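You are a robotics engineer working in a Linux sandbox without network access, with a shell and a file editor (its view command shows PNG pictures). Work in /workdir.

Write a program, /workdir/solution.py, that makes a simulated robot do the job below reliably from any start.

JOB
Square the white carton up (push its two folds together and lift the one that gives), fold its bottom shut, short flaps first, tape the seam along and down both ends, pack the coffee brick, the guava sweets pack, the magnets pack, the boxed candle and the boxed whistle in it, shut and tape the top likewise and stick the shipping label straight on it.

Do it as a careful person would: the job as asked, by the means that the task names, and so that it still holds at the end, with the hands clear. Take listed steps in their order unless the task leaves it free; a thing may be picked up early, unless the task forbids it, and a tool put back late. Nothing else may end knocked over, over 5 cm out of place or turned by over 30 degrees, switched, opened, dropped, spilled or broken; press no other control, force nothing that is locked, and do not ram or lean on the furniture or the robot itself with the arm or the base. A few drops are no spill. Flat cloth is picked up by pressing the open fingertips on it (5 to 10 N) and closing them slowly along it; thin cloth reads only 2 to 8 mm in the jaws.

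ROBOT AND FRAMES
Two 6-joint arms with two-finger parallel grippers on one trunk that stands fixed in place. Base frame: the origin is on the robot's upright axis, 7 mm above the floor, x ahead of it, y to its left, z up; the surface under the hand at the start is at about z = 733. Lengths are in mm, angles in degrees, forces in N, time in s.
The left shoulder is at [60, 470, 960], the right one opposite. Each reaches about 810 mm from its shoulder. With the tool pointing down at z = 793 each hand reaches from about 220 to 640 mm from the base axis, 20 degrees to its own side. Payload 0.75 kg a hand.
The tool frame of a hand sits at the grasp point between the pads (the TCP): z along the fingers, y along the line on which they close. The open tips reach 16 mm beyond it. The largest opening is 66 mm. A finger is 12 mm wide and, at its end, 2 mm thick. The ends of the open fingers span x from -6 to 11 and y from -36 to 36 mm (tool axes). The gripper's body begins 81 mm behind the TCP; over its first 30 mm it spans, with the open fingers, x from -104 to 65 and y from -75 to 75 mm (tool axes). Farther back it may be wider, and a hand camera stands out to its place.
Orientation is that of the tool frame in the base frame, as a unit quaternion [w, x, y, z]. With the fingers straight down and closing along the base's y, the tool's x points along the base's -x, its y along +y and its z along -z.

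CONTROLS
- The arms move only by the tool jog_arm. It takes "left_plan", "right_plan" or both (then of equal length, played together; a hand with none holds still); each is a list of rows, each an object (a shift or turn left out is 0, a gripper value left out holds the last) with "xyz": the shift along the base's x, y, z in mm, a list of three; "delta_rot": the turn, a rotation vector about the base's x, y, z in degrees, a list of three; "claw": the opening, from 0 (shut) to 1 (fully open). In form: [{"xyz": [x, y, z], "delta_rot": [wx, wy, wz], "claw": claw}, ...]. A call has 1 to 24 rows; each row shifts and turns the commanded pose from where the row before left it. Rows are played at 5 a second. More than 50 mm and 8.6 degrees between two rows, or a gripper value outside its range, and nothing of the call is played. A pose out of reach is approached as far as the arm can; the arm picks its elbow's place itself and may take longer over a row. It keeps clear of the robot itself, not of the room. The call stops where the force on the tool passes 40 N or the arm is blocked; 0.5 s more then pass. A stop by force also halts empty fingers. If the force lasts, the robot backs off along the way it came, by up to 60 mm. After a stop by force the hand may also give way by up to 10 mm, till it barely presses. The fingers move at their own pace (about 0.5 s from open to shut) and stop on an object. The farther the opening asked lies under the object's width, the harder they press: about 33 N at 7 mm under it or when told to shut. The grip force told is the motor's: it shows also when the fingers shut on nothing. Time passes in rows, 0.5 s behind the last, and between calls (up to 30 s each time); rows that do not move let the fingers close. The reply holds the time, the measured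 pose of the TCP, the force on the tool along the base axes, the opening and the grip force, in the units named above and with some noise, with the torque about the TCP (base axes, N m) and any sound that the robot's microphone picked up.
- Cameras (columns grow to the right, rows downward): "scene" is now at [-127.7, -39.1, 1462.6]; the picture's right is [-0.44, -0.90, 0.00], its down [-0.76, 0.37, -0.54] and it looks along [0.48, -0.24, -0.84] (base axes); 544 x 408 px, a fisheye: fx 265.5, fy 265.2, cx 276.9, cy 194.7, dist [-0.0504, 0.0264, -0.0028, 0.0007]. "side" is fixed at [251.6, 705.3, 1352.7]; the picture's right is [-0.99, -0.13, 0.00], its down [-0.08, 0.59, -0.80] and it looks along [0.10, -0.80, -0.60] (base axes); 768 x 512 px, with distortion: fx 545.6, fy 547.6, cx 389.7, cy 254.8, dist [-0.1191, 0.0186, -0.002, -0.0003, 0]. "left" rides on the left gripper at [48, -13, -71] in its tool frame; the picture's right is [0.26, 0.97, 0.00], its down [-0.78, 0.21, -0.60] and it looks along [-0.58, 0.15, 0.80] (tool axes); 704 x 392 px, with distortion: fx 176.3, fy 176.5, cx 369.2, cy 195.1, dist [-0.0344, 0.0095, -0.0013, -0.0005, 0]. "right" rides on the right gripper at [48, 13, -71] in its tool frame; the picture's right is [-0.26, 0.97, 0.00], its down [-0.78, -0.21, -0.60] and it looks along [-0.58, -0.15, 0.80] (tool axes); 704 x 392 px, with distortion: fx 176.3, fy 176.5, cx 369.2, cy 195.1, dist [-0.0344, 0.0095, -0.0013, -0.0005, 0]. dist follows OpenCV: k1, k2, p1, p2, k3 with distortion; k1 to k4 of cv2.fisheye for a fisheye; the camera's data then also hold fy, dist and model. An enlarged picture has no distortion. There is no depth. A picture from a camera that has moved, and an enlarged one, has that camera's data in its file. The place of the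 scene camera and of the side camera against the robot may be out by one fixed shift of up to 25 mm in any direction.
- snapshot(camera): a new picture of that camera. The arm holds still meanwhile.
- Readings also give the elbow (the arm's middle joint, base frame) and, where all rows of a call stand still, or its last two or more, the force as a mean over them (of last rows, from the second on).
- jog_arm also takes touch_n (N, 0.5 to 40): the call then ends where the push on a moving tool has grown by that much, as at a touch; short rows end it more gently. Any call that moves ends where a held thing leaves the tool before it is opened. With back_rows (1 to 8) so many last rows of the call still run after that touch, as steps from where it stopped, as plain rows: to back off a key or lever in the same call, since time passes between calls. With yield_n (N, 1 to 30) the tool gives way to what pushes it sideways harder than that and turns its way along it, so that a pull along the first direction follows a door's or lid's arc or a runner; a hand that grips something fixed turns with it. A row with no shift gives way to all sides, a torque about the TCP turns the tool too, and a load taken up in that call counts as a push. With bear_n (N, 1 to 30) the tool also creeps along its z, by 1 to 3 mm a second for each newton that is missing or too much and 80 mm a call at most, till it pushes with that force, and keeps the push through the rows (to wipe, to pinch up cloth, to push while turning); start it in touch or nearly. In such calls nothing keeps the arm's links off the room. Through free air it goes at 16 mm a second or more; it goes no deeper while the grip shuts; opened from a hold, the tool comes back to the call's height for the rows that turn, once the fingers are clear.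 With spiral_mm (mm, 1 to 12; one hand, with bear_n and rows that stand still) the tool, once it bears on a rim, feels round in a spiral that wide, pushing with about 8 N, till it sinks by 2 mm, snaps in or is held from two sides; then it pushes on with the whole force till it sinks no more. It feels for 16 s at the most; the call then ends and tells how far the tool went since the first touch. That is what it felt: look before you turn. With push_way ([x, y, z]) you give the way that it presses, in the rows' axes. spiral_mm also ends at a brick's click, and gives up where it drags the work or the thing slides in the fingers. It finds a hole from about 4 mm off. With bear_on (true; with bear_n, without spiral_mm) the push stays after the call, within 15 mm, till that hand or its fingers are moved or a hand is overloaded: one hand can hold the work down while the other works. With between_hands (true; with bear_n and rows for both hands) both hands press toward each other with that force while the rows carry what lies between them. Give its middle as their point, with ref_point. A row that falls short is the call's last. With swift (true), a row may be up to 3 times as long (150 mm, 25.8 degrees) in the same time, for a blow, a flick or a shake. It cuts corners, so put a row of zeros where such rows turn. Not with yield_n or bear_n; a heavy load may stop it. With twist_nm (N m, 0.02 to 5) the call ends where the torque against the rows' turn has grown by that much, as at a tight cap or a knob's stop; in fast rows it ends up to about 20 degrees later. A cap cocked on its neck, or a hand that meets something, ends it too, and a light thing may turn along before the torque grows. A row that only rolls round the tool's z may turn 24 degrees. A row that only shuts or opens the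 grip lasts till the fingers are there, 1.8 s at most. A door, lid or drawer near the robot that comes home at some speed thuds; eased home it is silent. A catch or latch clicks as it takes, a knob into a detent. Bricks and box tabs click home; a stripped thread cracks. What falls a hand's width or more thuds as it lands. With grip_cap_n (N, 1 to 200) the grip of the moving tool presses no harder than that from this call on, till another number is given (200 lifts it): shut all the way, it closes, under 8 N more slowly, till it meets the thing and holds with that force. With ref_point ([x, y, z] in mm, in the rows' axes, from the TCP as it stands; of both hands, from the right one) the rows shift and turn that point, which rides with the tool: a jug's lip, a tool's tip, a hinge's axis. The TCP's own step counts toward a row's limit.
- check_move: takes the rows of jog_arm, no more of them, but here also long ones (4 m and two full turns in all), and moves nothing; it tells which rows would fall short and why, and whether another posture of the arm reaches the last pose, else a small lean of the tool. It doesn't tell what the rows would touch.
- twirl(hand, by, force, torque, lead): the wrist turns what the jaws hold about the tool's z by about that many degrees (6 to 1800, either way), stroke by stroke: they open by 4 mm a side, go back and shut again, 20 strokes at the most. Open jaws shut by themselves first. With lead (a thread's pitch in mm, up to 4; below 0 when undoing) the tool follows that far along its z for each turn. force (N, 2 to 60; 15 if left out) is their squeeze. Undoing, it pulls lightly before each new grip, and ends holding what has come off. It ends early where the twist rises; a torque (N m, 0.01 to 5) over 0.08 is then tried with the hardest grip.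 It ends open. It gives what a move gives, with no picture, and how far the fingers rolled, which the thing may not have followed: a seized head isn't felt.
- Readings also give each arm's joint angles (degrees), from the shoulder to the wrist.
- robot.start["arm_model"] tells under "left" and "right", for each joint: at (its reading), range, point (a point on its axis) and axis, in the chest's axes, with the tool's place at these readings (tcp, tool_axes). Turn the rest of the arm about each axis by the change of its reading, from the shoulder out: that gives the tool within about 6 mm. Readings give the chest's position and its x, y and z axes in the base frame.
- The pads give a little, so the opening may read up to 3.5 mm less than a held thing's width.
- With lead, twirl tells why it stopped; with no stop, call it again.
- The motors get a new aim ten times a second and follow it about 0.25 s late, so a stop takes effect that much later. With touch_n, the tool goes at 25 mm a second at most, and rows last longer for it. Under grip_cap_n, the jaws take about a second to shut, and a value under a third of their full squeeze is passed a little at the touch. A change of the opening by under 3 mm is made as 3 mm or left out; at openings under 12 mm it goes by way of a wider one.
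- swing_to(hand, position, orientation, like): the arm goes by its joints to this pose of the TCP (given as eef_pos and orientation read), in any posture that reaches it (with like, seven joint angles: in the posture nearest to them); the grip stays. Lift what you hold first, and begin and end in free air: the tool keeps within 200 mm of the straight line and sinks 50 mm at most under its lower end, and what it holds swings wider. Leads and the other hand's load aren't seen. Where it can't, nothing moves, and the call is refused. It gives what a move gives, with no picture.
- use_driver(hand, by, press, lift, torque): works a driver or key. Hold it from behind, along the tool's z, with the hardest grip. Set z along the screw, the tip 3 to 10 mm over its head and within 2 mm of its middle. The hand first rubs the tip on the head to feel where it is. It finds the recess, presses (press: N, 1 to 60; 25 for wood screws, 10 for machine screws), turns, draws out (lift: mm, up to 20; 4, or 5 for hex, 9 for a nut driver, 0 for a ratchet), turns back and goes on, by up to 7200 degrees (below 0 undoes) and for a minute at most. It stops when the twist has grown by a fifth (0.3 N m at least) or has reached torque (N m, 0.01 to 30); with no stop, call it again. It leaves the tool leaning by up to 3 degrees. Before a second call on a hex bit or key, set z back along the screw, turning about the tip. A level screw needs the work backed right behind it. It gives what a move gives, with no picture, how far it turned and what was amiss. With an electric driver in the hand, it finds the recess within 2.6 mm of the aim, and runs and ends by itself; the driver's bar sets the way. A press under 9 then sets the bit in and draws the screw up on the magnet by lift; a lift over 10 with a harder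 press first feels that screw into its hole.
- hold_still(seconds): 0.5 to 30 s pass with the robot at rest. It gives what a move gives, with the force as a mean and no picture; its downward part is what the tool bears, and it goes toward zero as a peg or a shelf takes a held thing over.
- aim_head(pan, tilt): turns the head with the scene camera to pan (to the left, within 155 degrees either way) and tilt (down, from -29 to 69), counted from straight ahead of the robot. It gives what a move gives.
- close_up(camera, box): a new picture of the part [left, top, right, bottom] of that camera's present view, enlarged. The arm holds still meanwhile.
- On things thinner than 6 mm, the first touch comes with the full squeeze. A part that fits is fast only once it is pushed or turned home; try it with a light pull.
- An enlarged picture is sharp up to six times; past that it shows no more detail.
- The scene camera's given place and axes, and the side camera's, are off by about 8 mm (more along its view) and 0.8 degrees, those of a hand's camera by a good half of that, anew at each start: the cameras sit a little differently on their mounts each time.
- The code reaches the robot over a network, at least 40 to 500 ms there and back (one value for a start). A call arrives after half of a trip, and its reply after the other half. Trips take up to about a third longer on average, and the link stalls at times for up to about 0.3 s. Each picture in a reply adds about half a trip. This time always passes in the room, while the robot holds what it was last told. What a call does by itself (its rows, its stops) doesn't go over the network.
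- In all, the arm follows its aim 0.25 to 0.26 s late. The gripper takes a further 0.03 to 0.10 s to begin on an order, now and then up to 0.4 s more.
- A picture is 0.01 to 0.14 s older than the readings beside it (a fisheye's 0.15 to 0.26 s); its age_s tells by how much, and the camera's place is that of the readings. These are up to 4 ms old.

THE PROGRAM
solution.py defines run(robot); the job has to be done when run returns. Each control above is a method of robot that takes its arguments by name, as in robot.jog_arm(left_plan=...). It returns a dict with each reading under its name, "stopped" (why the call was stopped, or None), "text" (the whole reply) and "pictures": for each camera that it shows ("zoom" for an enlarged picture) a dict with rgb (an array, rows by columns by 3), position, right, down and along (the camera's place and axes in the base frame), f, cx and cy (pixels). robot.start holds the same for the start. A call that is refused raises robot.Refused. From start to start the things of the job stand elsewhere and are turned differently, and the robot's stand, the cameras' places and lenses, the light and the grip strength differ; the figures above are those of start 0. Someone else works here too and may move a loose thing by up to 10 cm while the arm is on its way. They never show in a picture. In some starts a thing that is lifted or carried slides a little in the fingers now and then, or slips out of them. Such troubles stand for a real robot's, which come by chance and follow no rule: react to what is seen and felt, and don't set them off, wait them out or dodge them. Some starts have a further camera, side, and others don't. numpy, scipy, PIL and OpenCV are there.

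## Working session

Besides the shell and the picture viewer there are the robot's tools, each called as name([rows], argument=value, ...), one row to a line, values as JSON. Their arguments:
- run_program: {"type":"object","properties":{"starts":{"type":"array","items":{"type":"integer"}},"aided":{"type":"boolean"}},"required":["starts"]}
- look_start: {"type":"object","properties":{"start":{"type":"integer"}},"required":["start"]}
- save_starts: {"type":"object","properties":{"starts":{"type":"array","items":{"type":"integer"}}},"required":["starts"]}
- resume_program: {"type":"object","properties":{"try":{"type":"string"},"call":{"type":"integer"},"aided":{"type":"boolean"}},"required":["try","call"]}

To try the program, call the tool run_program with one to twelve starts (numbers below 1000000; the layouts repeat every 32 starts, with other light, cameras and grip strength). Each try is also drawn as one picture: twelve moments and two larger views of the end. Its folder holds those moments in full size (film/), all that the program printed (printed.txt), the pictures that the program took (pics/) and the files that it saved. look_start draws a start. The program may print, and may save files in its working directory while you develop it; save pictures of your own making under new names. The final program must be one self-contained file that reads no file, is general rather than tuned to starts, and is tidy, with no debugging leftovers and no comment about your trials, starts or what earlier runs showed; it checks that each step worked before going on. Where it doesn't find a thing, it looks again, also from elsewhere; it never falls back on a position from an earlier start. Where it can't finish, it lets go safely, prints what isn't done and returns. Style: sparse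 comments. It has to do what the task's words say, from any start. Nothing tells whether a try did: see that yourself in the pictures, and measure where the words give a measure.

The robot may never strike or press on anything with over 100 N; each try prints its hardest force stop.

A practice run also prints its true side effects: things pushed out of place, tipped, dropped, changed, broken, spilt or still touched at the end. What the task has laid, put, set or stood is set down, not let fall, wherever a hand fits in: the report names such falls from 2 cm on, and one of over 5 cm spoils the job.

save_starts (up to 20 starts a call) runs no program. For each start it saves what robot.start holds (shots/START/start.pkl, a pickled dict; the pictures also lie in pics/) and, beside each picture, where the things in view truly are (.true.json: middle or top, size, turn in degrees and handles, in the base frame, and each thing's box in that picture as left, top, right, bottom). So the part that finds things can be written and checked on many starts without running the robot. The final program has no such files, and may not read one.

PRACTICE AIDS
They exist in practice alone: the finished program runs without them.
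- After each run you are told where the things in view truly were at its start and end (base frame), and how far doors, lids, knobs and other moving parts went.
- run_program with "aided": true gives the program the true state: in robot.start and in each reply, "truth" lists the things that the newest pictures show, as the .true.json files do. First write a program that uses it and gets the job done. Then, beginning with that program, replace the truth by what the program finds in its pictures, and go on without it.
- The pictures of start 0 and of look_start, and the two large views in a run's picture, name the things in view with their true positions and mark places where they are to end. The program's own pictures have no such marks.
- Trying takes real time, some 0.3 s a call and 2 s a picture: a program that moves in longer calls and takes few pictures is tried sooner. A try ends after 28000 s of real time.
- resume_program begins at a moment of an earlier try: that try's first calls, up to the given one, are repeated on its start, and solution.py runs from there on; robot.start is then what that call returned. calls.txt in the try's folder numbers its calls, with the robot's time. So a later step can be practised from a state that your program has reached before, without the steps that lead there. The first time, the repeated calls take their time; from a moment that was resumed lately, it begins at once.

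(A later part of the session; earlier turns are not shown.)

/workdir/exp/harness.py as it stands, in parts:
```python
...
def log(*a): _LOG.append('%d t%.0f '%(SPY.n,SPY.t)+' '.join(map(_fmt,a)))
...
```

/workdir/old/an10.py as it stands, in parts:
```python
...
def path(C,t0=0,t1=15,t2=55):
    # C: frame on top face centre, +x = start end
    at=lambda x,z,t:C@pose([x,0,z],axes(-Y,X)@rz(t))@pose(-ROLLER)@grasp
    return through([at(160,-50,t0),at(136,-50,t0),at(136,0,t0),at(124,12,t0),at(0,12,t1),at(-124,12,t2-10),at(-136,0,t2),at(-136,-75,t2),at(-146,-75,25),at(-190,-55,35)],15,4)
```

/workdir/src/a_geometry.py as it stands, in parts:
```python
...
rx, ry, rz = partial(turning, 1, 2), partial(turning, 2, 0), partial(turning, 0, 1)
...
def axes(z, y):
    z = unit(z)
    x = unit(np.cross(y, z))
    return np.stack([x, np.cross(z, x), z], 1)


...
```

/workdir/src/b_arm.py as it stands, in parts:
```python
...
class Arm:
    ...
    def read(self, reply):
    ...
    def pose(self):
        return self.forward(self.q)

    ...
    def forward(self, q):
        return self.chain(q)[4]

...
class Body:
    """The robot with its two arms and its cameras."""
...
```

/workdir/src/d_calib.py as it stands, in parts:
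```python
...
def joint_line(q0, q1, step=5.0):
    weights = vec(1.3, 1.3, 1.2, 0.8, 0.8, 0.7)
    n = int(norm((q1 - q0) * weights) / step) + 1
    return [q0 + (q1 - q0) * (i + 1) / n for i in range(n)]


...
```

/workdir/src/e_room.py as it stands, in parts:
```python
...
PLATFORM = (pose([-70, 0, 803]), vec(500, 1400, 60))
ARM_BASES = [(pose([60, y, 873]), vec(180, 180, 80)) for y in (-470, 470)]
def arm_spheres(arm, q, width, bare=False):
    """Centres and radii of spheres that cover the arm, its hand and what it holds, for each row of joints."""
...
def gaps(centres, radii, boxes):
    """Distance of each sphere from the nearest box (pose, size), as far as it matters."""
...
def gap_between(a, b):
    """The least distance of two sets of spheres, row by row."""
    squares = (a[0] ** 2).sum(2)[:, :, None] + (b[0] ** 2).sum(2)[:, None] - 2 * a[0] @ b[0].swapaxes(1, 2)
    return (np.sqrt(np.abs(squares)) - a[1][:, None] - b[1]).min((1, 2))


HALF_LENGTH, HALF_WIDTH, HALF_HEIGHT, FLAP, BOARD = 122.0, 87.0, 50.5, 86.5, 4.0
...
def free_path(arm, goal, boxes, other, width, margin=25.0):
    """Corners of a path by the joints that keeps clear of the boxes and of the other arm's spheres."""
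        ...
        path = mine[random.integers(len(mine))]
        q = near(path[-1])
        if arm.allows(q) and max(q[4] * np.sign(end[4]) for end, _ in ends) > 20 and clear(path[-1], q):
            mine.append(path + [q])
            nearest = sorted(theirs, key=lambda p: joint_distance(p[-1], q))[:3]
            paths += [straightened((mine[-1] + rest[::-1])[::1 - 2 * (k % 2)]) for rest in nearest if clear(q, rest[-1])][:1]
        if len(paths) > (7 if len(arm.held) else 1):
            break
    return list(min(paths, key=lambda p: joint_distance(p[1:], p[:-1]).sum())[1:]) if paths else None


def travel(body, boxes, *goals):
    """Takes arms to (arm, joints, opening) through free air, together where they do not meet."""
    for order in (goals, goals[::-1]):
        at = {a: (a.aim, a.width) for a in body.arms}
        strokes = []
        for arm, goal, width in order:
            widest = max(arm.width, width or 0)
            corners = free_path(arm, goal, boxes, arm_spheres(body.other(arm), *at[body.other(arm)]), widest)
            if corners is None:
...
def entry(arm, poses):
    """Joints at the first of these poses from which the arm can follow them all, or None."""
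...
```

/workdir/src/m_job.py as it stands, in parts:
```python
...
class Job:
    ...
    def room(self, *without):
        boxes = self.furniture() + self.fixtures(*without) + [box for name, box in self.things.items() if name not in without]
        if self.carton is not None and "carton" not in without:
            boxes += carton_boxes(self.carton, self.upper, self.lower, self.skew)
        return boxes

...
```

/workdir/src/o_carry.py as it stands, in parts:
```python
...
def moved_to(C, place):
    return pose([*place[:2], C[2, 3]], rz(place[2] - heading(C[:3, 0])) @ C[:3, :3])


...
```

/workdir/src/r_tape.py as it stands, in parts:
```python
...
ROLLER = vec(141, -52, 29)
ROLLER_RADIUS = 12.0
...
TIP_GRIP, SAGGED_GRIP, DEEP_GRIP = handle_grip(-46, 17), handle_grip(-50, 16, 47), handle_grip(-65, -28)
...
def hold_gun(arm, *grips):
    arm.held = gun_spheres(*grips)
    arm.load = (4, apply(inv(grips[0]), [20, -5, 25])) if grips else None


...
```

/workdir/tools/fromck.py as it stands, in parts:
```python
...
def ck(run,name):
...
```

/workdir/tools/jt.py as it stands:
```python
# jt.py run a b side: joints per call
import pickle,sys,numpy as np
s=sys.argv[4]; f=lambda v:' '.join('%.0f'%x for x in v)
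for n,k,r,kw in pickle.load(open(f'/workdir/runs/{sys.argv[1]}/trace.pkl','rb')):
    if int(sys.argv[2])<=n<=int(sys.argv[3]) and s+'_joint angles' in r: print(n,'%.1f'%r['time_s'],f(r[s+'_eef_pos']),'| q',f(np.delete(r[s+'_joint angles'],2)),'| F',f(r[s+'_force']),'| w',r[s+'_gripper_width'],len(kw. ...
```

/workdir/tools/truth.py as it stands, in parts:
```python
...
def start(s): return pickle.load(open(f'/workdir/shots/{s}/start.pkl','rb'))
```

```bash
cd /workdir; for d in runs/117_start*; do echo "== $d"; grep "TROUBLE\|GAVE\|SLID" $d/log.txt | cut -c1-190; done
```

```text
== runs/117_start103
240 t453 SLID (23 -40 -2) 9.10
594 t1105 SLID (20 -49 -3) 9.10
== runs/117_start105
137 t244 TROUBLE a move was out of reach make_room:2522>move_aside:2501>put:2400>line:394>move:333
348 t657 SLID (19 -30 1) 9.10
469 t949 TROUBLE a move was stopped in row 6 (left hand): the held thing left the tool; the commanded pose is now the measured one fill:2709>pack_one:2544>pick:2387>line:394>move:333
648 t1304 SLID (16 -38 0) 9.10
== runs/117_start106
287 t546 SLID (31 -51 -2) 9.10
374 t766 TROUBLE a move was out of reach fill:2709>pack_one:2544>pick:2378>line:394>move:333
395 t794 TROUBLE a move was out of reach fill:2709>pack_one:2544>pick:2378>line:394>move:333
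415 t821 TROUBLE a move was out of reach fill:2709>pack_one:2544>pick:2378>line:394>move:333
429 t841 GAVE UP Failed('a move was out of reach') main:2972>attempt:2769>attempt:2765>fill:2709>pack_one:2544>pick:2378>line:394>move:333
== runs/117_start107
288 t561 TROUBLE no free way for the right arm tape_seam:2694>lay_tape:2194>fly:1335>travel:820
336 t625 SLID (15 -36 0) 9.10
380 t740 TROUBLE the tape does not cover the seam and both ends tape_seam:2700
456 t856 TROUBLE no free way for the right arm tape_seam:2694>lay_tape:2194>fly:1335>travel:820
504 t934 GAVE UP Failed('no free way for the right arm') main:2972>attempt:2769>attempt:2765>tape_seam:2694>lay_tape:2194>fly:1335>travel:820
== runs/117_start108
58 t123 TROUBLE a move was stopped in row 6 (left hand): the held thing left the tool; the commanded pose is now the measured one make_room:2522>move_aside:2501>pick:2387>line:394>move:333
331 t696 SLID (17 -22 -1) 9.59
627 t1383 SLID (14 -20 1) 9.52
== runs/117_start109
238 t572 SLID (19 -43 -2) 9.10
561 t1353 SLID (19 -31 0) 9.10
== runs/117_start110
256 t514 SLID (24 -42 -2) 9.10
408 t858 TROUBLE the magnets pack is not to be seen fill:2709>pack_one:2544>pick:2376>see_thing:1454
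429 t888 TROUBLE a move was stopped in row 9 (left hand): the force on the tool passed its limit at 53 N (the readings are from after the stop); the commanded pose is now the measured one fi
445 t911 TROUBLE the magnets pack has moved fill:2709>pack_one:2544>pick:2377
456 t930 GAVE UP Failed('the magnets pack has moved') main:2972>attempt:2769>attempt:2765>fill:2709>pack_one:2544>pick:2377
== runs/117_start111
261 t508 SLID (19 -42 -1) 9.10
563 t1142 SLID (17 -38 -1) 9.10
== runs/117_start112
73 t130 TROUBLE the boxed whistle is not in the fingers make_room:2522>move_aside:2501>pick:2383
131 t209 TROUBLE the coffee brick is not to be seen make_room:2522>move_aside:2501>pick:2376>see_thing:1454
338 t571 SLID (18 -32 0) 9.10
617 t1118 SLID (19 -31 2) 9.10
== runs/117_start137
48 t97 TROUBLE the coffee brick is not to be seen make_room:2522>move_aside:2501>pick:2371>see_thing:1454
259 t522 SLID (25 -41 -1) 9.10
576 t1200 SLID (18 -35 0) 9.10
```

```bash
cd /workdir && cat tools/l.sh; W=200 tools/l.sh 117_start106 355 400; python3 tools/jt.py 117_start106 368 375 left
```

```text
#!/bin/bash
# l.sh run from to
awk -v a=$2 -v b=$3 '$1>=a && $1<=b' /workdir/runs/$1/log.txt | grep -vE "${X:-easiest|see_label|see_gun|TEXT..stopped}" | sed -E 's/ t[0-9]+//; s/np.float64//g; s/ \(the readings.*one//' | cut -c1-${W:-140}
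359 see_carton 69/78 at (345 13 95) err (1 -1 0 0) skew -2 (1 0 0 1) W88 B[90 90 90? 90] T[0 0 1? 0?]
360 CHECKPOINT flip real 1084
360 plan coffee br l (180, 20) -3
366 see_thing 60/64 coffee br (-1 3 -0; -0.1) (55 36)
373 see_thing 60/66 coffee br (-1 2 0; -0.4) (55 36)
374 TEXT ["left hand out of reach, approached as far as the arm can: row 6 (row 6: the arm would meet the robot's body; short by 6.0 mm and 0.0 degrees)"]
374 TROUBLE a move was out of reach fill:2709>pack_one:2544>pick:2378>line:394>move:333
378 see_carton 85/102 at (344 14 95) err (1 -1 0 0) skew -2 (1 0 0 1) W88 B[90 90? 90 90] T[0 0? 1 0]
380 see_carton 68/77 at (344 13 95) err (1 -1 0 0) skew -2 (1 0 0 1) W88? B[90? 90? 90? 90?] T[0 0 1? 0?]
383 see_thing 40/42 coffee br (-1 2 -0; 0.1) (55 36)
384 see_thing 50/51 guava swe (-1 2 -0; 0.4) (50 30)
385 see_thing 48/48 boxed can (-2 4 -0; 0.3) (40 38)
386 see_thing 33/36 boxed whi (0 2 -0; -0.7) (45 34)
387 see_thing 37/39 magnets p (-0 3 -0; -0.5) (50 24)
387 plan coffee br l (180, 10) -4
390 see_thing 61/64 coffee br (-1 2 -0; -0.5) (55 36)
394 see_thing 58/63 coffee br (-1 2 -0; -0.5) (55 36)
395 TEXT ["left hand out of reach, approached as far as the arm can: row 5 (row 5: the arm would meet the robot's body; short by 3.0 mm and 0.0 degrees)"]
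395 TROUBLE a move was out of reach fill:2709>pack_one:2544>pick:2378>line:394>move:333
399 see_carton 84/102 at (345 13 96) err (2 -1 0 0) skew -2 (1 0 1 1) W88 B[90 90? 90 90] T[0 0? 1 0]
368 759.7 237 323 810 | q 46 11 134 -10 53 -19 | F -2 2 2 | w 66.0 2
369 760.8 237 323 810 | q 46 11 134 -10 53 -19 | F -2 2 1 | w 66.0 2
370 762.0 236 323 810 | q 46 11 134 -10 54 -19 | F -3 4 1 | w 66.0 2
371 763.1 237 322 810 | q 46 11 134 -10 54 -19 | F -3 3 1 | w 66.0 2
374 766.0 236 322 784 | q 47 16 134 -10 48 -18 | F 1 -0 3 | w 66.0 7
375 767.7 236 322 783 | q 47 16 134 -10 48 -18 | F 0 1 3 | w 66.0 0
```

```bash
cd /workdir && cat > tools/meet.py <<'E'
exec(open('/workdir/tools/load.py').read())
import glob,re
b=Body(type('R',(),{'start':start(0)})); EV=[]
for f in sorted(glob.glob('/workdir/runs/*/log.txt')):
    ev=[(int(l.split()[0]),re.search(r'(left|right) hand out',l)[1],re.search(r'short by ([\d.]+)',l)[1]) for l in open(f) if "meet the robot's body" in l and 'TEXT' in l and 'hand out' in l]
    if not ev or not os.path.exists(f[:-7]+'trace.pkl'): continue
    tr={t[0]:t[2] for t in pickle.load(open(f[:-7]+'trace.pkl','rb'))}
    for n,s,sh in ev:
        if n not in tr or s+'_joint angles' not in tr[n]: continue
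        a=getattr(b,s); a.read(tr[n]); c,r=arm_spheres(a,a.read_q,a.width,bare=True); EV.append((s,a.read_q,a.width))
        g=gaps(c,r,[PLATFORM])[0]; h=gaps(c,r,ARM_BASES)[0]
        print(f.split('/')[3][:12],n,s[0],sh,np.round(a.read_pose[:3,3]).astype(int),np.round(a.read_q).astype(int),'w%d'%a.width,'plat %.0f @%d'%(g.min(),g.argmin()),'base %.0f @%d'%(h.min(),h.argmin()))
pickle.dump(EV,open('/tmp/ev.pkl','wb'))
E
python3 tools/meet.py; grep -n "find_platform" -A22 src/d_calib.py src/g_sight.py | head -40
```

```text
src/g_sight.py:78:def find_platform(pictures):
src/g_sight.py-79-    """The arms' platform ends where its even grey gives way to the table."""
src/g_sight.py-80-    T, size = PLATFORM
src/g_sight.py-81-    across = np.arange(-20, 21)
src/g_sight.py-82-    points = apply(T, size / 2 * [1, 0, 1]) + across[:, None, None] * X + np.arange(-300, 301, 4)[:, None] * Y
src/g_sight.py-83-    changes = sum(np.abs(np.diff(np.float32(p.sample(points)), axis=0)).sum((1, 2)) for p in pictures)
src/g_sight.py-84-    return shifted(T, across[changes.argmax()] * X), size
src/g_sight.py-85-
src/g_sight.py-86-
src/g_sight.py-87-def find_table(picture, height):
src/g_sight.py-88-    """Pose and size of the table's top."""
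src/g_sight.py-89-    plan = Plan(height, (0, -1000), (1100, 800), 8.0)
src/g_sight.py-90-    T, = candidates([picture], plan, {"table": rectangle(TABLE)}, range(-30, 31), share=0.5)
src/g_sight.py-91-    shown, seen = colour_at([picture], plan.points, "table")
src/g_sight.py-92-    local, limits = apply(inv(T), plan.points)[..., :2], np.array([-TABLE / 2, TABLE / 2])
src/g_sight.py-93-
src/g_sight.py-94-    def score(limits):
src/g_sight.py-95-        return ((shown - seen / 2) * ramp(np.minimum(local - limits[0], limits[1] - local).min(2), plan.cell)).sum()
src/g_sight.py-96-
src/g_sight.py-97-    for edge in np.eye(4).reshape(4, 2, 2):
src/g_sight.py-98-        limits = max((limits + edge * d for d in sorted(range(-96, 97, 4), key=abs)), key=score)
src/g_sight.py-99-    return T @ pose([*limits.mean(0), 0]), limits[1] - limits[0]
src/g_sight.py-100-Traceback (most recent call last):
  File "/workdir/tools/meet.py", line 6, in <module>
    if not ev or not os.path.exists(f[:-7]+'trace.pkl'): continue
                     ^^
NameError: name 'os' is not defined. Did you forget to import 'os'?
```

```bash
cd /workdir && sed -i 's/import glob,re/import glob,re,os/' tools/meet.py; python3 tools/meet.py
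```

```text
040_start16 50 l 14.0 [274 -22 837] [ 70  42 120  11 -66  46] w0 plat -16 @42 base 60 @49
049_start22 66 l 5.0 [302  96 847] [ 54  42 138  -6 -91  30] w0 plat -14 @42 base 60 @49
052_start22 98 l 3.0 [252  91 916] [ 78  28 142  32 -86 -96] w66 plat 0 @32 base 60 @49
087_start20 56 l 8.0 [221 311 825] [ 16   5 147  47  48  64] w65 plat 1 @4 base 21 @37
087_start20 58 l 4.0 [220 311 825] [ 16   5 147  47  48  63] w65 plat -0 @4 base 20 @37
087_start20 60 l 3.0 [220 311 825] [ 16   5 147  47  48  63] w65 plat -0 @4 base 20 @37
089_start4 91 l 4.0 [252 361 910] [ -32   18  163 -102  -85    1] w0 plat 28 @43 base -5 @32
089_start4 94 l 13.0 [251 361 910] [ -32   18  163 -102  -85    1] w12 plat 28 @43 base -5 @32
092_start74 378 l 4.0 [237 332 780] [ 46  16 136 -12  47 -19] w65 plat 0 @29 base 60 @49
094_start84 325 l 3.0 [221 314 805] [ 26   8 142  29  46  87] w66 plat 1 @7 base 37 @37
094_start84 340 l 7.0 [219 313 808] [ 26   8 142  30  46  87] w66 plat -0 @7 base 37 @37
094_start84 356 l 4.0 [221 314 806] [ 26   8 142  30  46  87] w66 plat 1 @7 base 37 @37
094_start84 371 l 6.0 [220 314 808] [ 26   7 142  29  46  87] w66 plat 0 @7 base 36 @37
094_start87 256 r 4.0 [ 277 -470  754] [ 12  15 147 148 -25  40] w15 plat 10 @40 base 11 @40
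115_start119 258 r 4.0 [ 277 -469  754] [ 12  15 147 148 -25  41] w11 plat 10 @40 base 10 @40
115_start119 592 r 4.0 [ 278 -468  754] [ 12  15 147 148 -25  42] w12 plat 10 @40 base 11 @40
115_start119 636 r 4.0 [ 278 -477  762] [ 10  13 147 151 -27  40] w31 plat 18 @40 base 13 @40
115_start119 730 r 3.0 [ 277 -468  754] [ 12  15 147 148 -25  42] w12 plat 10 @40 base 10 @40
117_start105 137 l 4.0 [250 341 764] [ 33  11 147   4  21 132] w49 plat 5 @37 base 45 @37
117_start106 374 l 6.0 [236 322 784] [ 47  16 134 -10  48 -18] w66 plat 1 @29 base 60 @49
117_start106 395 l 3.0 [239 324 783] [ 43  11 140  -7  37 -24] w66 plat 0 @29 base 57 @43
117_start106 415 l 5.0 [240 323 793] [ 38   5 146   2  29 -36] w66 plat 3 @29 base 50 @43
```

```bash
cd /workdir && X=see_label W=200 tools/l.sh 117_start107 262 382 | grep -v "see_thing" | head -80; ls runs/117_start107/*.pkl | head -30
```

```text
273 see_held_gun 83/100 roller err (3 -1 -1) slid (-2 -2 -2 2 18 0) 21.70
281 see_held_gun 90/103 roller err (2 0 -2) slid (1 -1 1 0 0 0) 21.70
286 deep 12.20 (4 8 2)
288 TROUBLE no free way for the right arm tape_seam:2694>lay_tape:2194>fly:1335>travel:820
292 see_carton 106/111 at (367 -137 107) err (1 0 0 1) skew 4 (90 43 89 48) W88 B[89 89 46 47] T[0 0? 0? 1?]
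295 see_carton 102/111 at (367 -137 107) err (1 0 0 1) skew 4 (90 43 89 48) W88 B[89 89 46 47] T[0 0? 0? 1?]
326 see_carton 101/115 at (367 -137 107) err (1 0 0 1) skew 3 (90 44 89 48) W88 B[89 89 46 47] T[0 0? 0? 1?]
336 see_carton 91/110 at (380 -176 108) err (1 0 0 1) skew 4 (89 89 89 91) W88 B[90 90 90 90] T[0 0? 0? 1?]
336 SLID (15 -36 0) 9.10
337 aim (-161 0 -55) read (-160 -1 -56) true (-159 -6 -54) F (-1 -1 0) 11.90 (-1 0 -1)
341 see_held_gun 93/105 roller err (7 -3 -6) slid (-1 -4 3 0 -2 -1) 11.90
342 aim (-138 0 -55) read (-140 -1 -56) true (-134 5 -49) F (-3 -6 -6) 11.90 (-1 0 -1)
343 TEXT ['heard: rip, rip']
343 aim (-128 0 -22) read (-125 3 -24) true (-135 6 -27) F (-4 0 -10) 14.30 (-1 0 -1)
344 TEXT ['heard: rip']
344 aim (-128 0 -8) read (-125 2 -9) true (-135 8 -11) F (-5 0 -10) 14.30 (-1 0 -1)
346 aim (-106 0 26) read (-106 1 24) true (-101 5 27) F (-2 5 -6) 11.90 (-1 0 -1)
350 see_held_gun 70/90 roller err (4 -3 -4) slid (-2 0 0 3 1 1) 11.90
351 aim (-106 0 12) read (-105 0 11) true (-101 0 15) F (0 -1 0) 11.50 (-1 0 -1)
352 TEXT ['heard: rip']
352 aim (-106 0 12) read (-104 2 8) true (-100 -1 12) F (1 -3 10) 11.50 (-1 0 -1)
353 TEXT ['heard: rip, rip']
353 aim (-35 0 12) read (-40 3 8) true (-35 3 11) F (-5 4 1) 11.50 (-2 0 -1)
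354 easiest left (145, 20, -40) 10.49 (40 44 66 77 63 -63) 
358 TEXT ['heard: rip, rip, rip, rip']
359 TEXT ['heard: rip']
359 aim (120 0 12) read (117 3 8) true (122 2 11) F (-8 3 0) 11.50 (-2 1 0)
361 aim (142 -5 -12) read (142 -3 -10) true (148 -5 -10) F (-10 5 -5) 11.50 (-2 1 -1)
362 TEXT ['heard: rip']
362 aim (136 -5 -18) read (131 -2 -23) true (140 8 -25) F (9 -3 -3) 11.90 (-2 1 0)
363 TEXT ['heard: rip']
363 aim (134 -5 -42) read (130 -4 -39) true (140 9 -41) F (3 -1 -1) 11.90 (-2 1 0)
364 aim (132 -5 -42) read (130 -4 -42) true (138 10 -43) F (9 -4 -6) 11.90 (-2 1 0)
365 TEXT ['heard: snap']
365 aim (132 -5 -42) read (131 -3 -47) true (141 12 -47) F (13 -5 -6) 12.20 (-2 1 0)
366 aim (161 -5 70) read (164 -2 67) true (170 12 71) F (1 0 -8) 11.90 (-2 1 0)
367 easiest right (-12,) 13.62 (6 -8 123 157 -64 2) 
374 see_gun 126/138 (-0 1 0; 0.5)
374 easiest left (0, -25) 14.45 (43 16 88 39 56 -71) 
374 easiest right (-90, -25) 12.61 (-10 -2 112 -139 -76 -15) 
377 see_carton 67/92 at (379 -175 108) err (1 0 0 1) skew 4 (89 89 89 91) W88 B[90 90 90 90] T[0 0? 0? 1?]
380 tape (16 21 25 28 32 34 37 38 38 39 40 40 0 0 9 1) (0 2 0 5 16 17 24 36 39 42 42 42 0 0 48 2) (43 43 44 44 43 42 41 39 38 34 33 26 51 51 0 0)
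380 TROUBLE the tape does not cover the seam and both ends tape_seam:2700
runs/117_start107/ck_fold1_248.pkl
runs/117_start107/ck_room_152.pkl
runs/117_start107/ck_square_200.pkl
runs/117_start107/ck_stand_210.pkl
runs/117_start107/ck_survey_44.pkl
runs/117_start107/kp_0031_calib.pkl
runs/117_start107/kp_0036_see_carton.pkl
runs/117_start107/kp_0037_see_label.pkl
runs/117_start107/kp_0038_see_gun.pkl
runs/117_start107/kp_0039_see_thing.pkl
runs/117_start107/kp_0040_see_thing.pkl
runs/117_start107/kp_0041_see_thing.pkl
runs/117_start107/kp_0042_see_thing.pkl
runs/117_start107/kp_0043_see_thing.pkl
runs/117_start107/kp_0047_see_thing.pkl
runs/117_start107/kp_0054_see_thing.pkl
runs/117_start107/kp_0061_see_held.pkl
runs/117_start107/kp_0067_see_thing.pkl
runs/117_start107/kp_0072_see_thing.pkl
runs/117_start107/kp_0075_see_thing.pkl
runs/117_start107/kp_0083_see_held.pkl
runs/117_start107/kp_0089_see_thing.pkl
runs/117_start107/kp_0094_see_thing.pkl
runs/117_start107/kp_0098_see_thing.pkl
runs/117_start107/kp_0104_see_held.pkl
runs/117_start107/kp_0110_see_thing.pkl
runs/117_start107/kp_0115_see_thing.pkl
runs/117_start107/kp_0119_see_thing.pkl
runs/117_start107/kp_0126_see_held.pkl
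runs/117_start107/kp_0132_see_thing.pkl
```

```bash
cd /workdir && ls runs/117_start107/v_*; X=see_label W=200 tools/l.sh 117_start107 425 504 | grep -v "see_thing" | head -40; sed -n 76,100p src/e_room.py; cat tools/fromck.py
```

```text
runs/117_start107/v_0380_tape.jpg
425 see_gun 187/210 (-1 0 -1; 0.9)
425 easiest right (-12,) 14.99 (6 -8 116 159 -71 -1) 
442 see_held_gun 77/89 roller err (4 2 0) slid (-3 1 -3 2 17 -1) 21.70
450 see_held_gun 84/93 roller err (4 1 -3) slid (0 0 1 0 0 0) 21.70
454 deep 12.20 (0 1 3)
456 TROUBLE no free way for the right arm tape_seam:2694>lay_tape:2194>fly:1335>travel:820
460 see_carton 92/102 at (379 -175 108) err (0 0 0 0) skew 3 (90 90 90 90) W88 B[90 90 90 90] T[0 0? 0? 1?]
463 see_carton 92/102 at (379 -175 108) err (0 0 0 0) skew 3 (90 90 90 90) W88 B[90 90 90 90] T[0 0? 0? 1?]
490 easiest right (-12,) 12.63 (6 -8 123 157 -64 2) 
498 see_gun 125/138 (0 1 -0; 0.6)
504 GAVE UP Failed('no free way for the right arm') main:2972>attempt:2769>attempt:2765>tape_seam:2694>lay_tape:2194>fly:1335>travel:820
504 END real 1425
def backed(T, by):
    return T @ pose([0, 0, -by])


def from_above(T, height):
    return [shifted(T, height * Z), T]


def joint_distance(a, b):
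    return norm((a - b) * vec(1.3, 1.3, 1.2, 0.8, 0.8, 0.7), axis=-1)


def free_path(arm, goal, boxes, other, width, margin=25.0):
    """Corners of a path by the joints that keeps clear of the boxes and of the other arm's spheres."""

    def clearance(q):
        spheres = arm_spheres(arm, q, width)
        return np.minimum(gaps(*spheres, boxes).min(1), gap_between(spheres, other) - 20)

    def clear(a, b):
        line = np.array(joint_line(a, b, 2))
        needed = np.minimum(margin, np.min([c - 3 + joint_distance(line, end) for end, c in ends], 0))
        return all(np.all(clearance(line[::k]) > needed[::k]) for k in (8, 1))

    def near(q):
# exec; job=ck('101_start87','room') gives a job on the fake robot
exec(open('/workdir/tools/dryall.py').read().split("def one")[0])
def ck(run,name):
    global SPY
    SPY=Fake(); SPY.T={}; _LOG.clear(); st=loads(open(sorted(glob.glob(f'/workdir/runs/{run}/ck_{name}_*'))[0],'rb').read())
    while len(st)!=3 or not hasattr(st[1],'things'): st=next(s for s in st if isinstance(s,tuple))
    real=st[1]; job=mk(int(run.split('start')[1])%32)
    vars(job).update({k:v for k,v in vars(real).items() if k!='body'})
    for a,r in zip(job.body.arms,real.body.arms): a.error=r.error
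    job.body.call('x'); return job
```

View /workdir/runs/117_start107/v_0380_tape.jpg

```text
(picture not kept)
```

```bash
cd /workdir && cat > /tmp/t3.py <<'E'
import sys,glob; sys.argv=['x']
exec(open('/workdir/tools/fromck.py').read())
job=ck('117_start107','fold1'); left,right=job.body.arms
tr={t[0]:t[2] for t in pickle.load(open('/workdir/runs/117_start107/trace.pkl','rb'))}
for a in job.body.arms: a.read(tr[288]); a.aim=a.q; print(a.name,np.round(a.q),np.round(a.pose[:3,3]),np.round(a.error,1))
hold_gun(right,DEEP_GRIP)
lid, grip, wall = moved_to(job.lid, job.places["work"]), DEEP_GRIP, HALF_LENGTH + BOARD / 2 + ROLLER_RADIUS
def at(x, z, lean): return lid @ pose([x, 0, z], ry(lean) @ axes(Y, -X)) @ pose(-ROLLER) @ grip
course = [(-wall - 50, 90, -15), (-wall - 15, -55, -20), (-wall, 25, 0), (100, 12, 10), (wall + 12, 22, 40), (wall + 6, -12, 50)]
q=entry(right,[at(*p) for p in course]); print(job.places,np.round(q),np.round(right.forward(q)[:3,3]))
other=arm_spheres(left,left.aim,left.width); boxes=job.room()
for qq in joint_line(right.aim,q,8)+[q]:
    s=arm_spheres(right,qq,12); print(np.round(qq), np.round(right.forward(qq)[:3,3]), gaps(*s,boxes).min().round(), gap_between(s,other).round())
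print(free_path(right,q,boxes,other,12))
E
python3 /tmp/t3.py; python3 tools/jt.py 117_start107 295 326 right | awk 'NR%3==0'
```

```text
left [  25.  -15.  145.  126.   77. -139.] [ 282.  194. 1136.] [ 0.2 -0.1  0.3 -1.1 -1.4  0.1]
right [  58.   30.   66. -110.  -41.  102.] [ 295.  141. 1098.] [-0.8 -0.2  0.4  2.3 -1.7 -3. ]
{'squaring': (384, -120, 82), 'work': (365, -140, 108.0), 'packing': (335, 15.0, 97)} [  5. -20. 121. -50. -17.  64.] [ 498. -385. 1206.]
[  55.   27.   70. -107.  -40.  100.] [ 324.  120. 1114.] 13.0 [53.]
[  52.   24.   73. -103.  -38.   97.] [ 351.   97. 1129.] 8.0 [75.]
[  49.   21.   76. -100.  -37.   95.] [ 377.   72. 1143.] -15.0 [108.]
[ 46.  18.  79. -96. -35.  93.] [ 402.   45. 1156.] -23.0 [145.]
[ 43.  15.  82. -93. -34.  91.] [ 424.   16. 1168.] -13.0 [182.]
[ 39.  12.  86. -89. -33.  88.] [ 444.  -14. 1179.] -14.0 [220.]
[ 36.   9.  89. -85. -31.  86.] [ 462.  -46. 1188.] -8.0 [258.]
[ 33.   6.  92. -82. -30.  84.] [ 477.  -79. 1197.] -0.0 [295.]
[ 30.   3.  95. -78. -28.  82.] [ 490. -113. 1203.] 6.0 [322.]
[ 27.   1.  98. -75. -27.  79.] [ 500. -148. 1209.] 11.0 [346.]
[ 24.  -2. 102. -71. -25.  77.] [ 508. -182. 1213.] 15.0 [370.]
[ 21.  -5. 105. -68. -24.  75.] [ 513. -217. 1215.] 17.0 [394.]
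[ 18.  -8. 108. -64. -22.  73.] [ 515. -252. 1216.] 19.0 [417.]
[ 15. -11. 111. -61. -21.  71.] [ 514. -287. 1216.] 22.0 [441.]
[ 12. -14. 114. -57. -19.  68.] [ 511. -321. 1214.] 29.0 [463.]
[  8. -17. 117. -54. -18.  66.] [ 506. -353. 1211.] 42.0 [485.]
[  5. -20. 121. -50. -17.  64.] [ 498. -385. 1206.] 58.0 [506.]
[  5. -20. 121. -50. -17.  64.] [ 498. -385. 1206.] 58.0 [506.]
None
325 611.9 497 -385 1203 | q 6 -20 121 -54 -16 68 | F 7 -1 -3 | w 11.9 0
```

```bash
cd /workdir && cat > /tmp/t4.py <<'E'
import glob,re,numpy as np
n=0
for f in sorted(glob.glob('/workdir/runs/1[01]*/log.txt')):
    L=open(f).read().splitlines()
    for i,l in enumerate(L):
        if re.search(r' tape \(',l):
            v=np.array([[int(x) for x in g.split()] for g in re.findall(r'\(([-\d ]+)\)',l)]).max(0); n+=1
            if v.min()<=15: print(f.split('/')[3],l.split()[0],''.join('#' if x>15 else '.' for x in v))
print(n)
E
python3 /tmp/t4.py; cat tools/wall2.py | head -30
```

```text
100_start76 536 #######.##
110_start90 570 #.....####
110_start96 310 ####.#####
115_start119 613 #########...####
117_start107 380 ###############.
53
# second wall of each taping: roller aim x,z > true x,y,z, sounds, carton shift
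import sys,glob,re
for pat in sys.argv[1:]:
  for d in sorted(glob.glob('/workdir/runs/'+pat+'*')):
    out=None; h=''
    for l in open(d+'/log.txt'):
        if 'TEXT' in l and 'heard' in l: h='r'*l.count('rip')+'S'*l.count('snap')
        m=re.search(r'aim \((.*?)\) read \((.*?)\) (\S+) \((.*?)\) F \((.*?)\) ([\d.]+) \((.*?)\)',l)
        if m:
            a=list(map(int,m[1].split()))
            if a[0]>138 and a[1]==-5 and -15<a[2]<10: out=[l.split()[0]]
            if out is not None and a[0]<150: out.append('%d>%s%s'%(a[0],m[4].replace(' ',','),h)); last=m[7]
            h=''
        if ' tape (' in l and out:
            v=[list(map(int,x.split())) for x in re.findall(r'\((.*?)\)',l)]
            print(d[-2:],out[0],'ok ' if min(max(x[k] for x in v) for k in(8,9))>6 else 'BAD',*out[1:8],'| C',last); out=None
```

```bash
cd /workdir && cat >> /tmp/t3.py <<'E'
print('----')
for qq in [right.aim]+joint_line(right.aim,q,8)[::2]:
    s=arm_spheres(right,qq,12); g=gaps(*s,boxes)[0]; k=g.argmin(); print(k,len(g),s[0][0][k].round(),s[1][k],g[k].round(),int(np.argmin([gaps(*s,[b]).min() for b in boxes])),len(boxes))
import inspect
src=open('/workdir/src/e_room.py').read(); i=src.index('def free_path'); j=src.index('def travel')
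exec(src[i:j].replace('    return list(min(paths','    print(len(trees[0]),len(trees[1]),[c for _,c in ends])\n    return list(min(paths'))
t=time.time(); print(free_path(right,q,boxes,other,12),time.time()-t)
E
python3 /tmp/t3.py | sed -n '/----/,$p'; grep -n "def joint_line" -A12 src/*.py; grep -n "^PARKED" src/*.py
```

```text
----
58 70 [278.  12. 918.] 16.0 26.0 11 23
58 70 [296.  -0. 930.] 16.0 13.0 11 23
59 70 [344. -10. 979.] 32.0 -15.0 21 23
57 70 [366. -36. 967.] 16.0 -13.0 21 23
58 70 [ 384. -102.  988.] 16.0 -8.0 21 23
58 70 [ 404. -144. 1001.] 16.0 6.0 21 23
58 70 [ 416. -189. 1011.] 16.0 15.0 21 23
58 70 [ 421. -234. 1016.] 16.0 19.0 21 23
57 70 [ 443. -266. 1017.] 16.0 29.0 21 23
57 70 [ 436. -313. 1013.] 16.0 58.0 21 23
4 219 [array([25.62]), array([58.38])]
None 1.5575904846191406
src/d_calib.py:117:def joint_line(q0, q1, step=5.0):
src/d_calib.py-118-    weights = vec(1.3, 1.3, 1.2, 0.8, 0.8, 0.7)
src/d_calib.py-119-    n = int(norm((q1 - q0) * weights) / step) + 1
src/d_calib.py-120-    return [q0 + (q1 - q0) * (i + 1) / n for i in range(n)]
src/d_calib.py-121-
src/d_calib.py-122-
src/d_calib.py-123-def white_balance(pictures):
src/d_calib.py-124-    colours = np.concatenate([p.rgb.reshape(-1, 1, 3) for p in pictures])
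src/d_calib.py-125-    h, s, v = hsv(colours)
src/d_calib.py-126-    return WOOD / np.median(colours[(h >= 10) & (h <= 20) & (s > 70) & (s < 170) & (v > 60)], 0)
src/d_calib.py-127-
src/d_calib.py-128-
src/d_calib.py-129-def calibrate(body):
src/d_calib.py:3:PARKED = vec(-5, -22, 104, 0, 98, 0)
```

```bash
cd /workdir && X="see_label|easiest" W=200 tools/l.sh 117_start110 396 456 | head -70; ls runs/117_start110/o_04*
```

```text
397 plan magnets p l (0, 20) 7
401 see_thing 45/49 magnets p (-0 1 0; 0.1) (50 24)
408 see_thing 0/42! FAILED
408 TROUBLE the magnets pack is not to be seen fill:2709>pack_one:2544>pick:2376>see_thing:1454
412 see_carton 85/102 at (358 24 95) err (1 0 0 0) skew -3 (1 0 0 2) W88 B[90 90? 90 90] T[0 0? 1 0]
414 see_carton 69/76 at (358 24 95) err (2 -1 0 0) skew -3 (1 0 0 2) W88? B[90? 90? 90? 90?] T[0 0? 1? 0?]
416 see_gun 125/142 (0 -0 -0; 0.6)
417 see_thing 31/31 guava swe (-0 1 0; 0.4) (50 30)
422 see_thing 0/24! 23/32 magnets p (10 9 -14; -0.8) (24 50)
422 plan magnets p l (180, -10) 0
425 see_thing 35/56 magnets p (14 12 -16; -0.9) (24 50)
428 see_thing 30/50 magnets p (12 11 -14; -0.5) (24 50)
429 TEXT ['stopped in row 9 (left hand): the force on the tool passed its limit at 53 N']
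429 TROUBLE a move was stopped in row 9 (left hand): the force on the tool passed its limit at 53 N:2544>pick:2378>line:394>move:333
433 see_carton 83/102 at (358 24 95) err (1 -1 0 0) skew -3 (1 0 1 2) W88 B[90 90? 90 90] T[0 0? 1 0]
435 see_carton 69/76 at (358 24 95) err (2 -1 0 0) skew -3 (1 0 0 2) W88? B[90? 90? 90? 90?] T[0 0? 1? 0?]
437 see_gun 125/142 (-0 -1 -0; 0.6)
438 see_thing 31/31 guava swe (-0 1 0; 0.4) (50 30)
439 see_thing 24/32 magnets p (12 10 -15; -2.1) (24 50)
439 plan magnets p l (180, 0) -3
442 see_thing 36/46 magnets p (14 11 -19; -1.2) (24 50)
445 see_thing 35/40 magnets p (19 15 -31; -1.2) (24 50)
445 TROUBLE the magnets pack has moved fill:2709>pack_one:2544>pick:2377
449 see_carton 85/101 at (358 23 95) err (2 -1 0 0) skew -3 (1 0 0 2) W88 B[90 90? 90 90] T[0 0? 1 0]
451 see_carton 67/76 at (358 24 95) err (1 -1 0 0) skew -3 (1 0 0 2) W88? B[90? 90? 90? 90?] T[0 0? 1? 0?]
453 see_gun 126/142 (-0 -0 -0; 0.7)
454 see_thing 31/31 guava swe (-0 1 0; 0.4) (50 30)
455 see_thing 23/32 magnets p (19 14 -28; -2.4) (24 50)
456 GAVE UP Failed('the magnets pack has moved') main:2972>attempt:2769>attempt:2765>fill:2709>pack_one:2544>pick:2377
456 END real 1330
runs/117_start110/o_0401_0.jpg
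runs/117_start110/o_0401_1.jpg
runs/117_start110/o_0408_0.jpg
runs/117_start110/o_0408_1.jpg
runs/117_start110/o_0412_0.jpg
runs/117_start110/o_0414_0.jpg
runs/117_start110/o_0415_0.jpg
runs/117_start110/o_0416_0.jpg
runs/117_start110/o_0417_0.jpg
runs/117_start110/o_0422_0.jpg
runs/117_start110/o_0422_1.jpg
runs/117_start110/o_0425_0.jpg
runs/117_start110/o_0425_1.jpg
runs/117_start110/o_0428_0.jpg
runs/117_start110/o_0428_1.jpg
runs/117_start110/o_0433_0.jpg
runs/117_start110/o_0435_0.jpg
runs/117_start110/o_0436_0.jpg
runs/117_start110/o_0437_0.jpg
runs/117_start110/o_0438_0.jpg
runs/117_start110/o_0439_0.jpg
runs/117_start110/o_0442_0.jpg
runs/117_start110/o_0442_1.jpg
runs/117_start110/o_0445_0.jpg
runs/117_start110/o_0445_1.jpg
runs/117_start110/o_0449_0.jpg
runs/117_start110/o_0451_0.jpg
runs/117_start110/o_0452_0.jpg
runs/117_start110/o_0453_0.jpg
runs/117_start110/o_0454_0.jpg
runs/117_start110/o_0455_0.jpg
```

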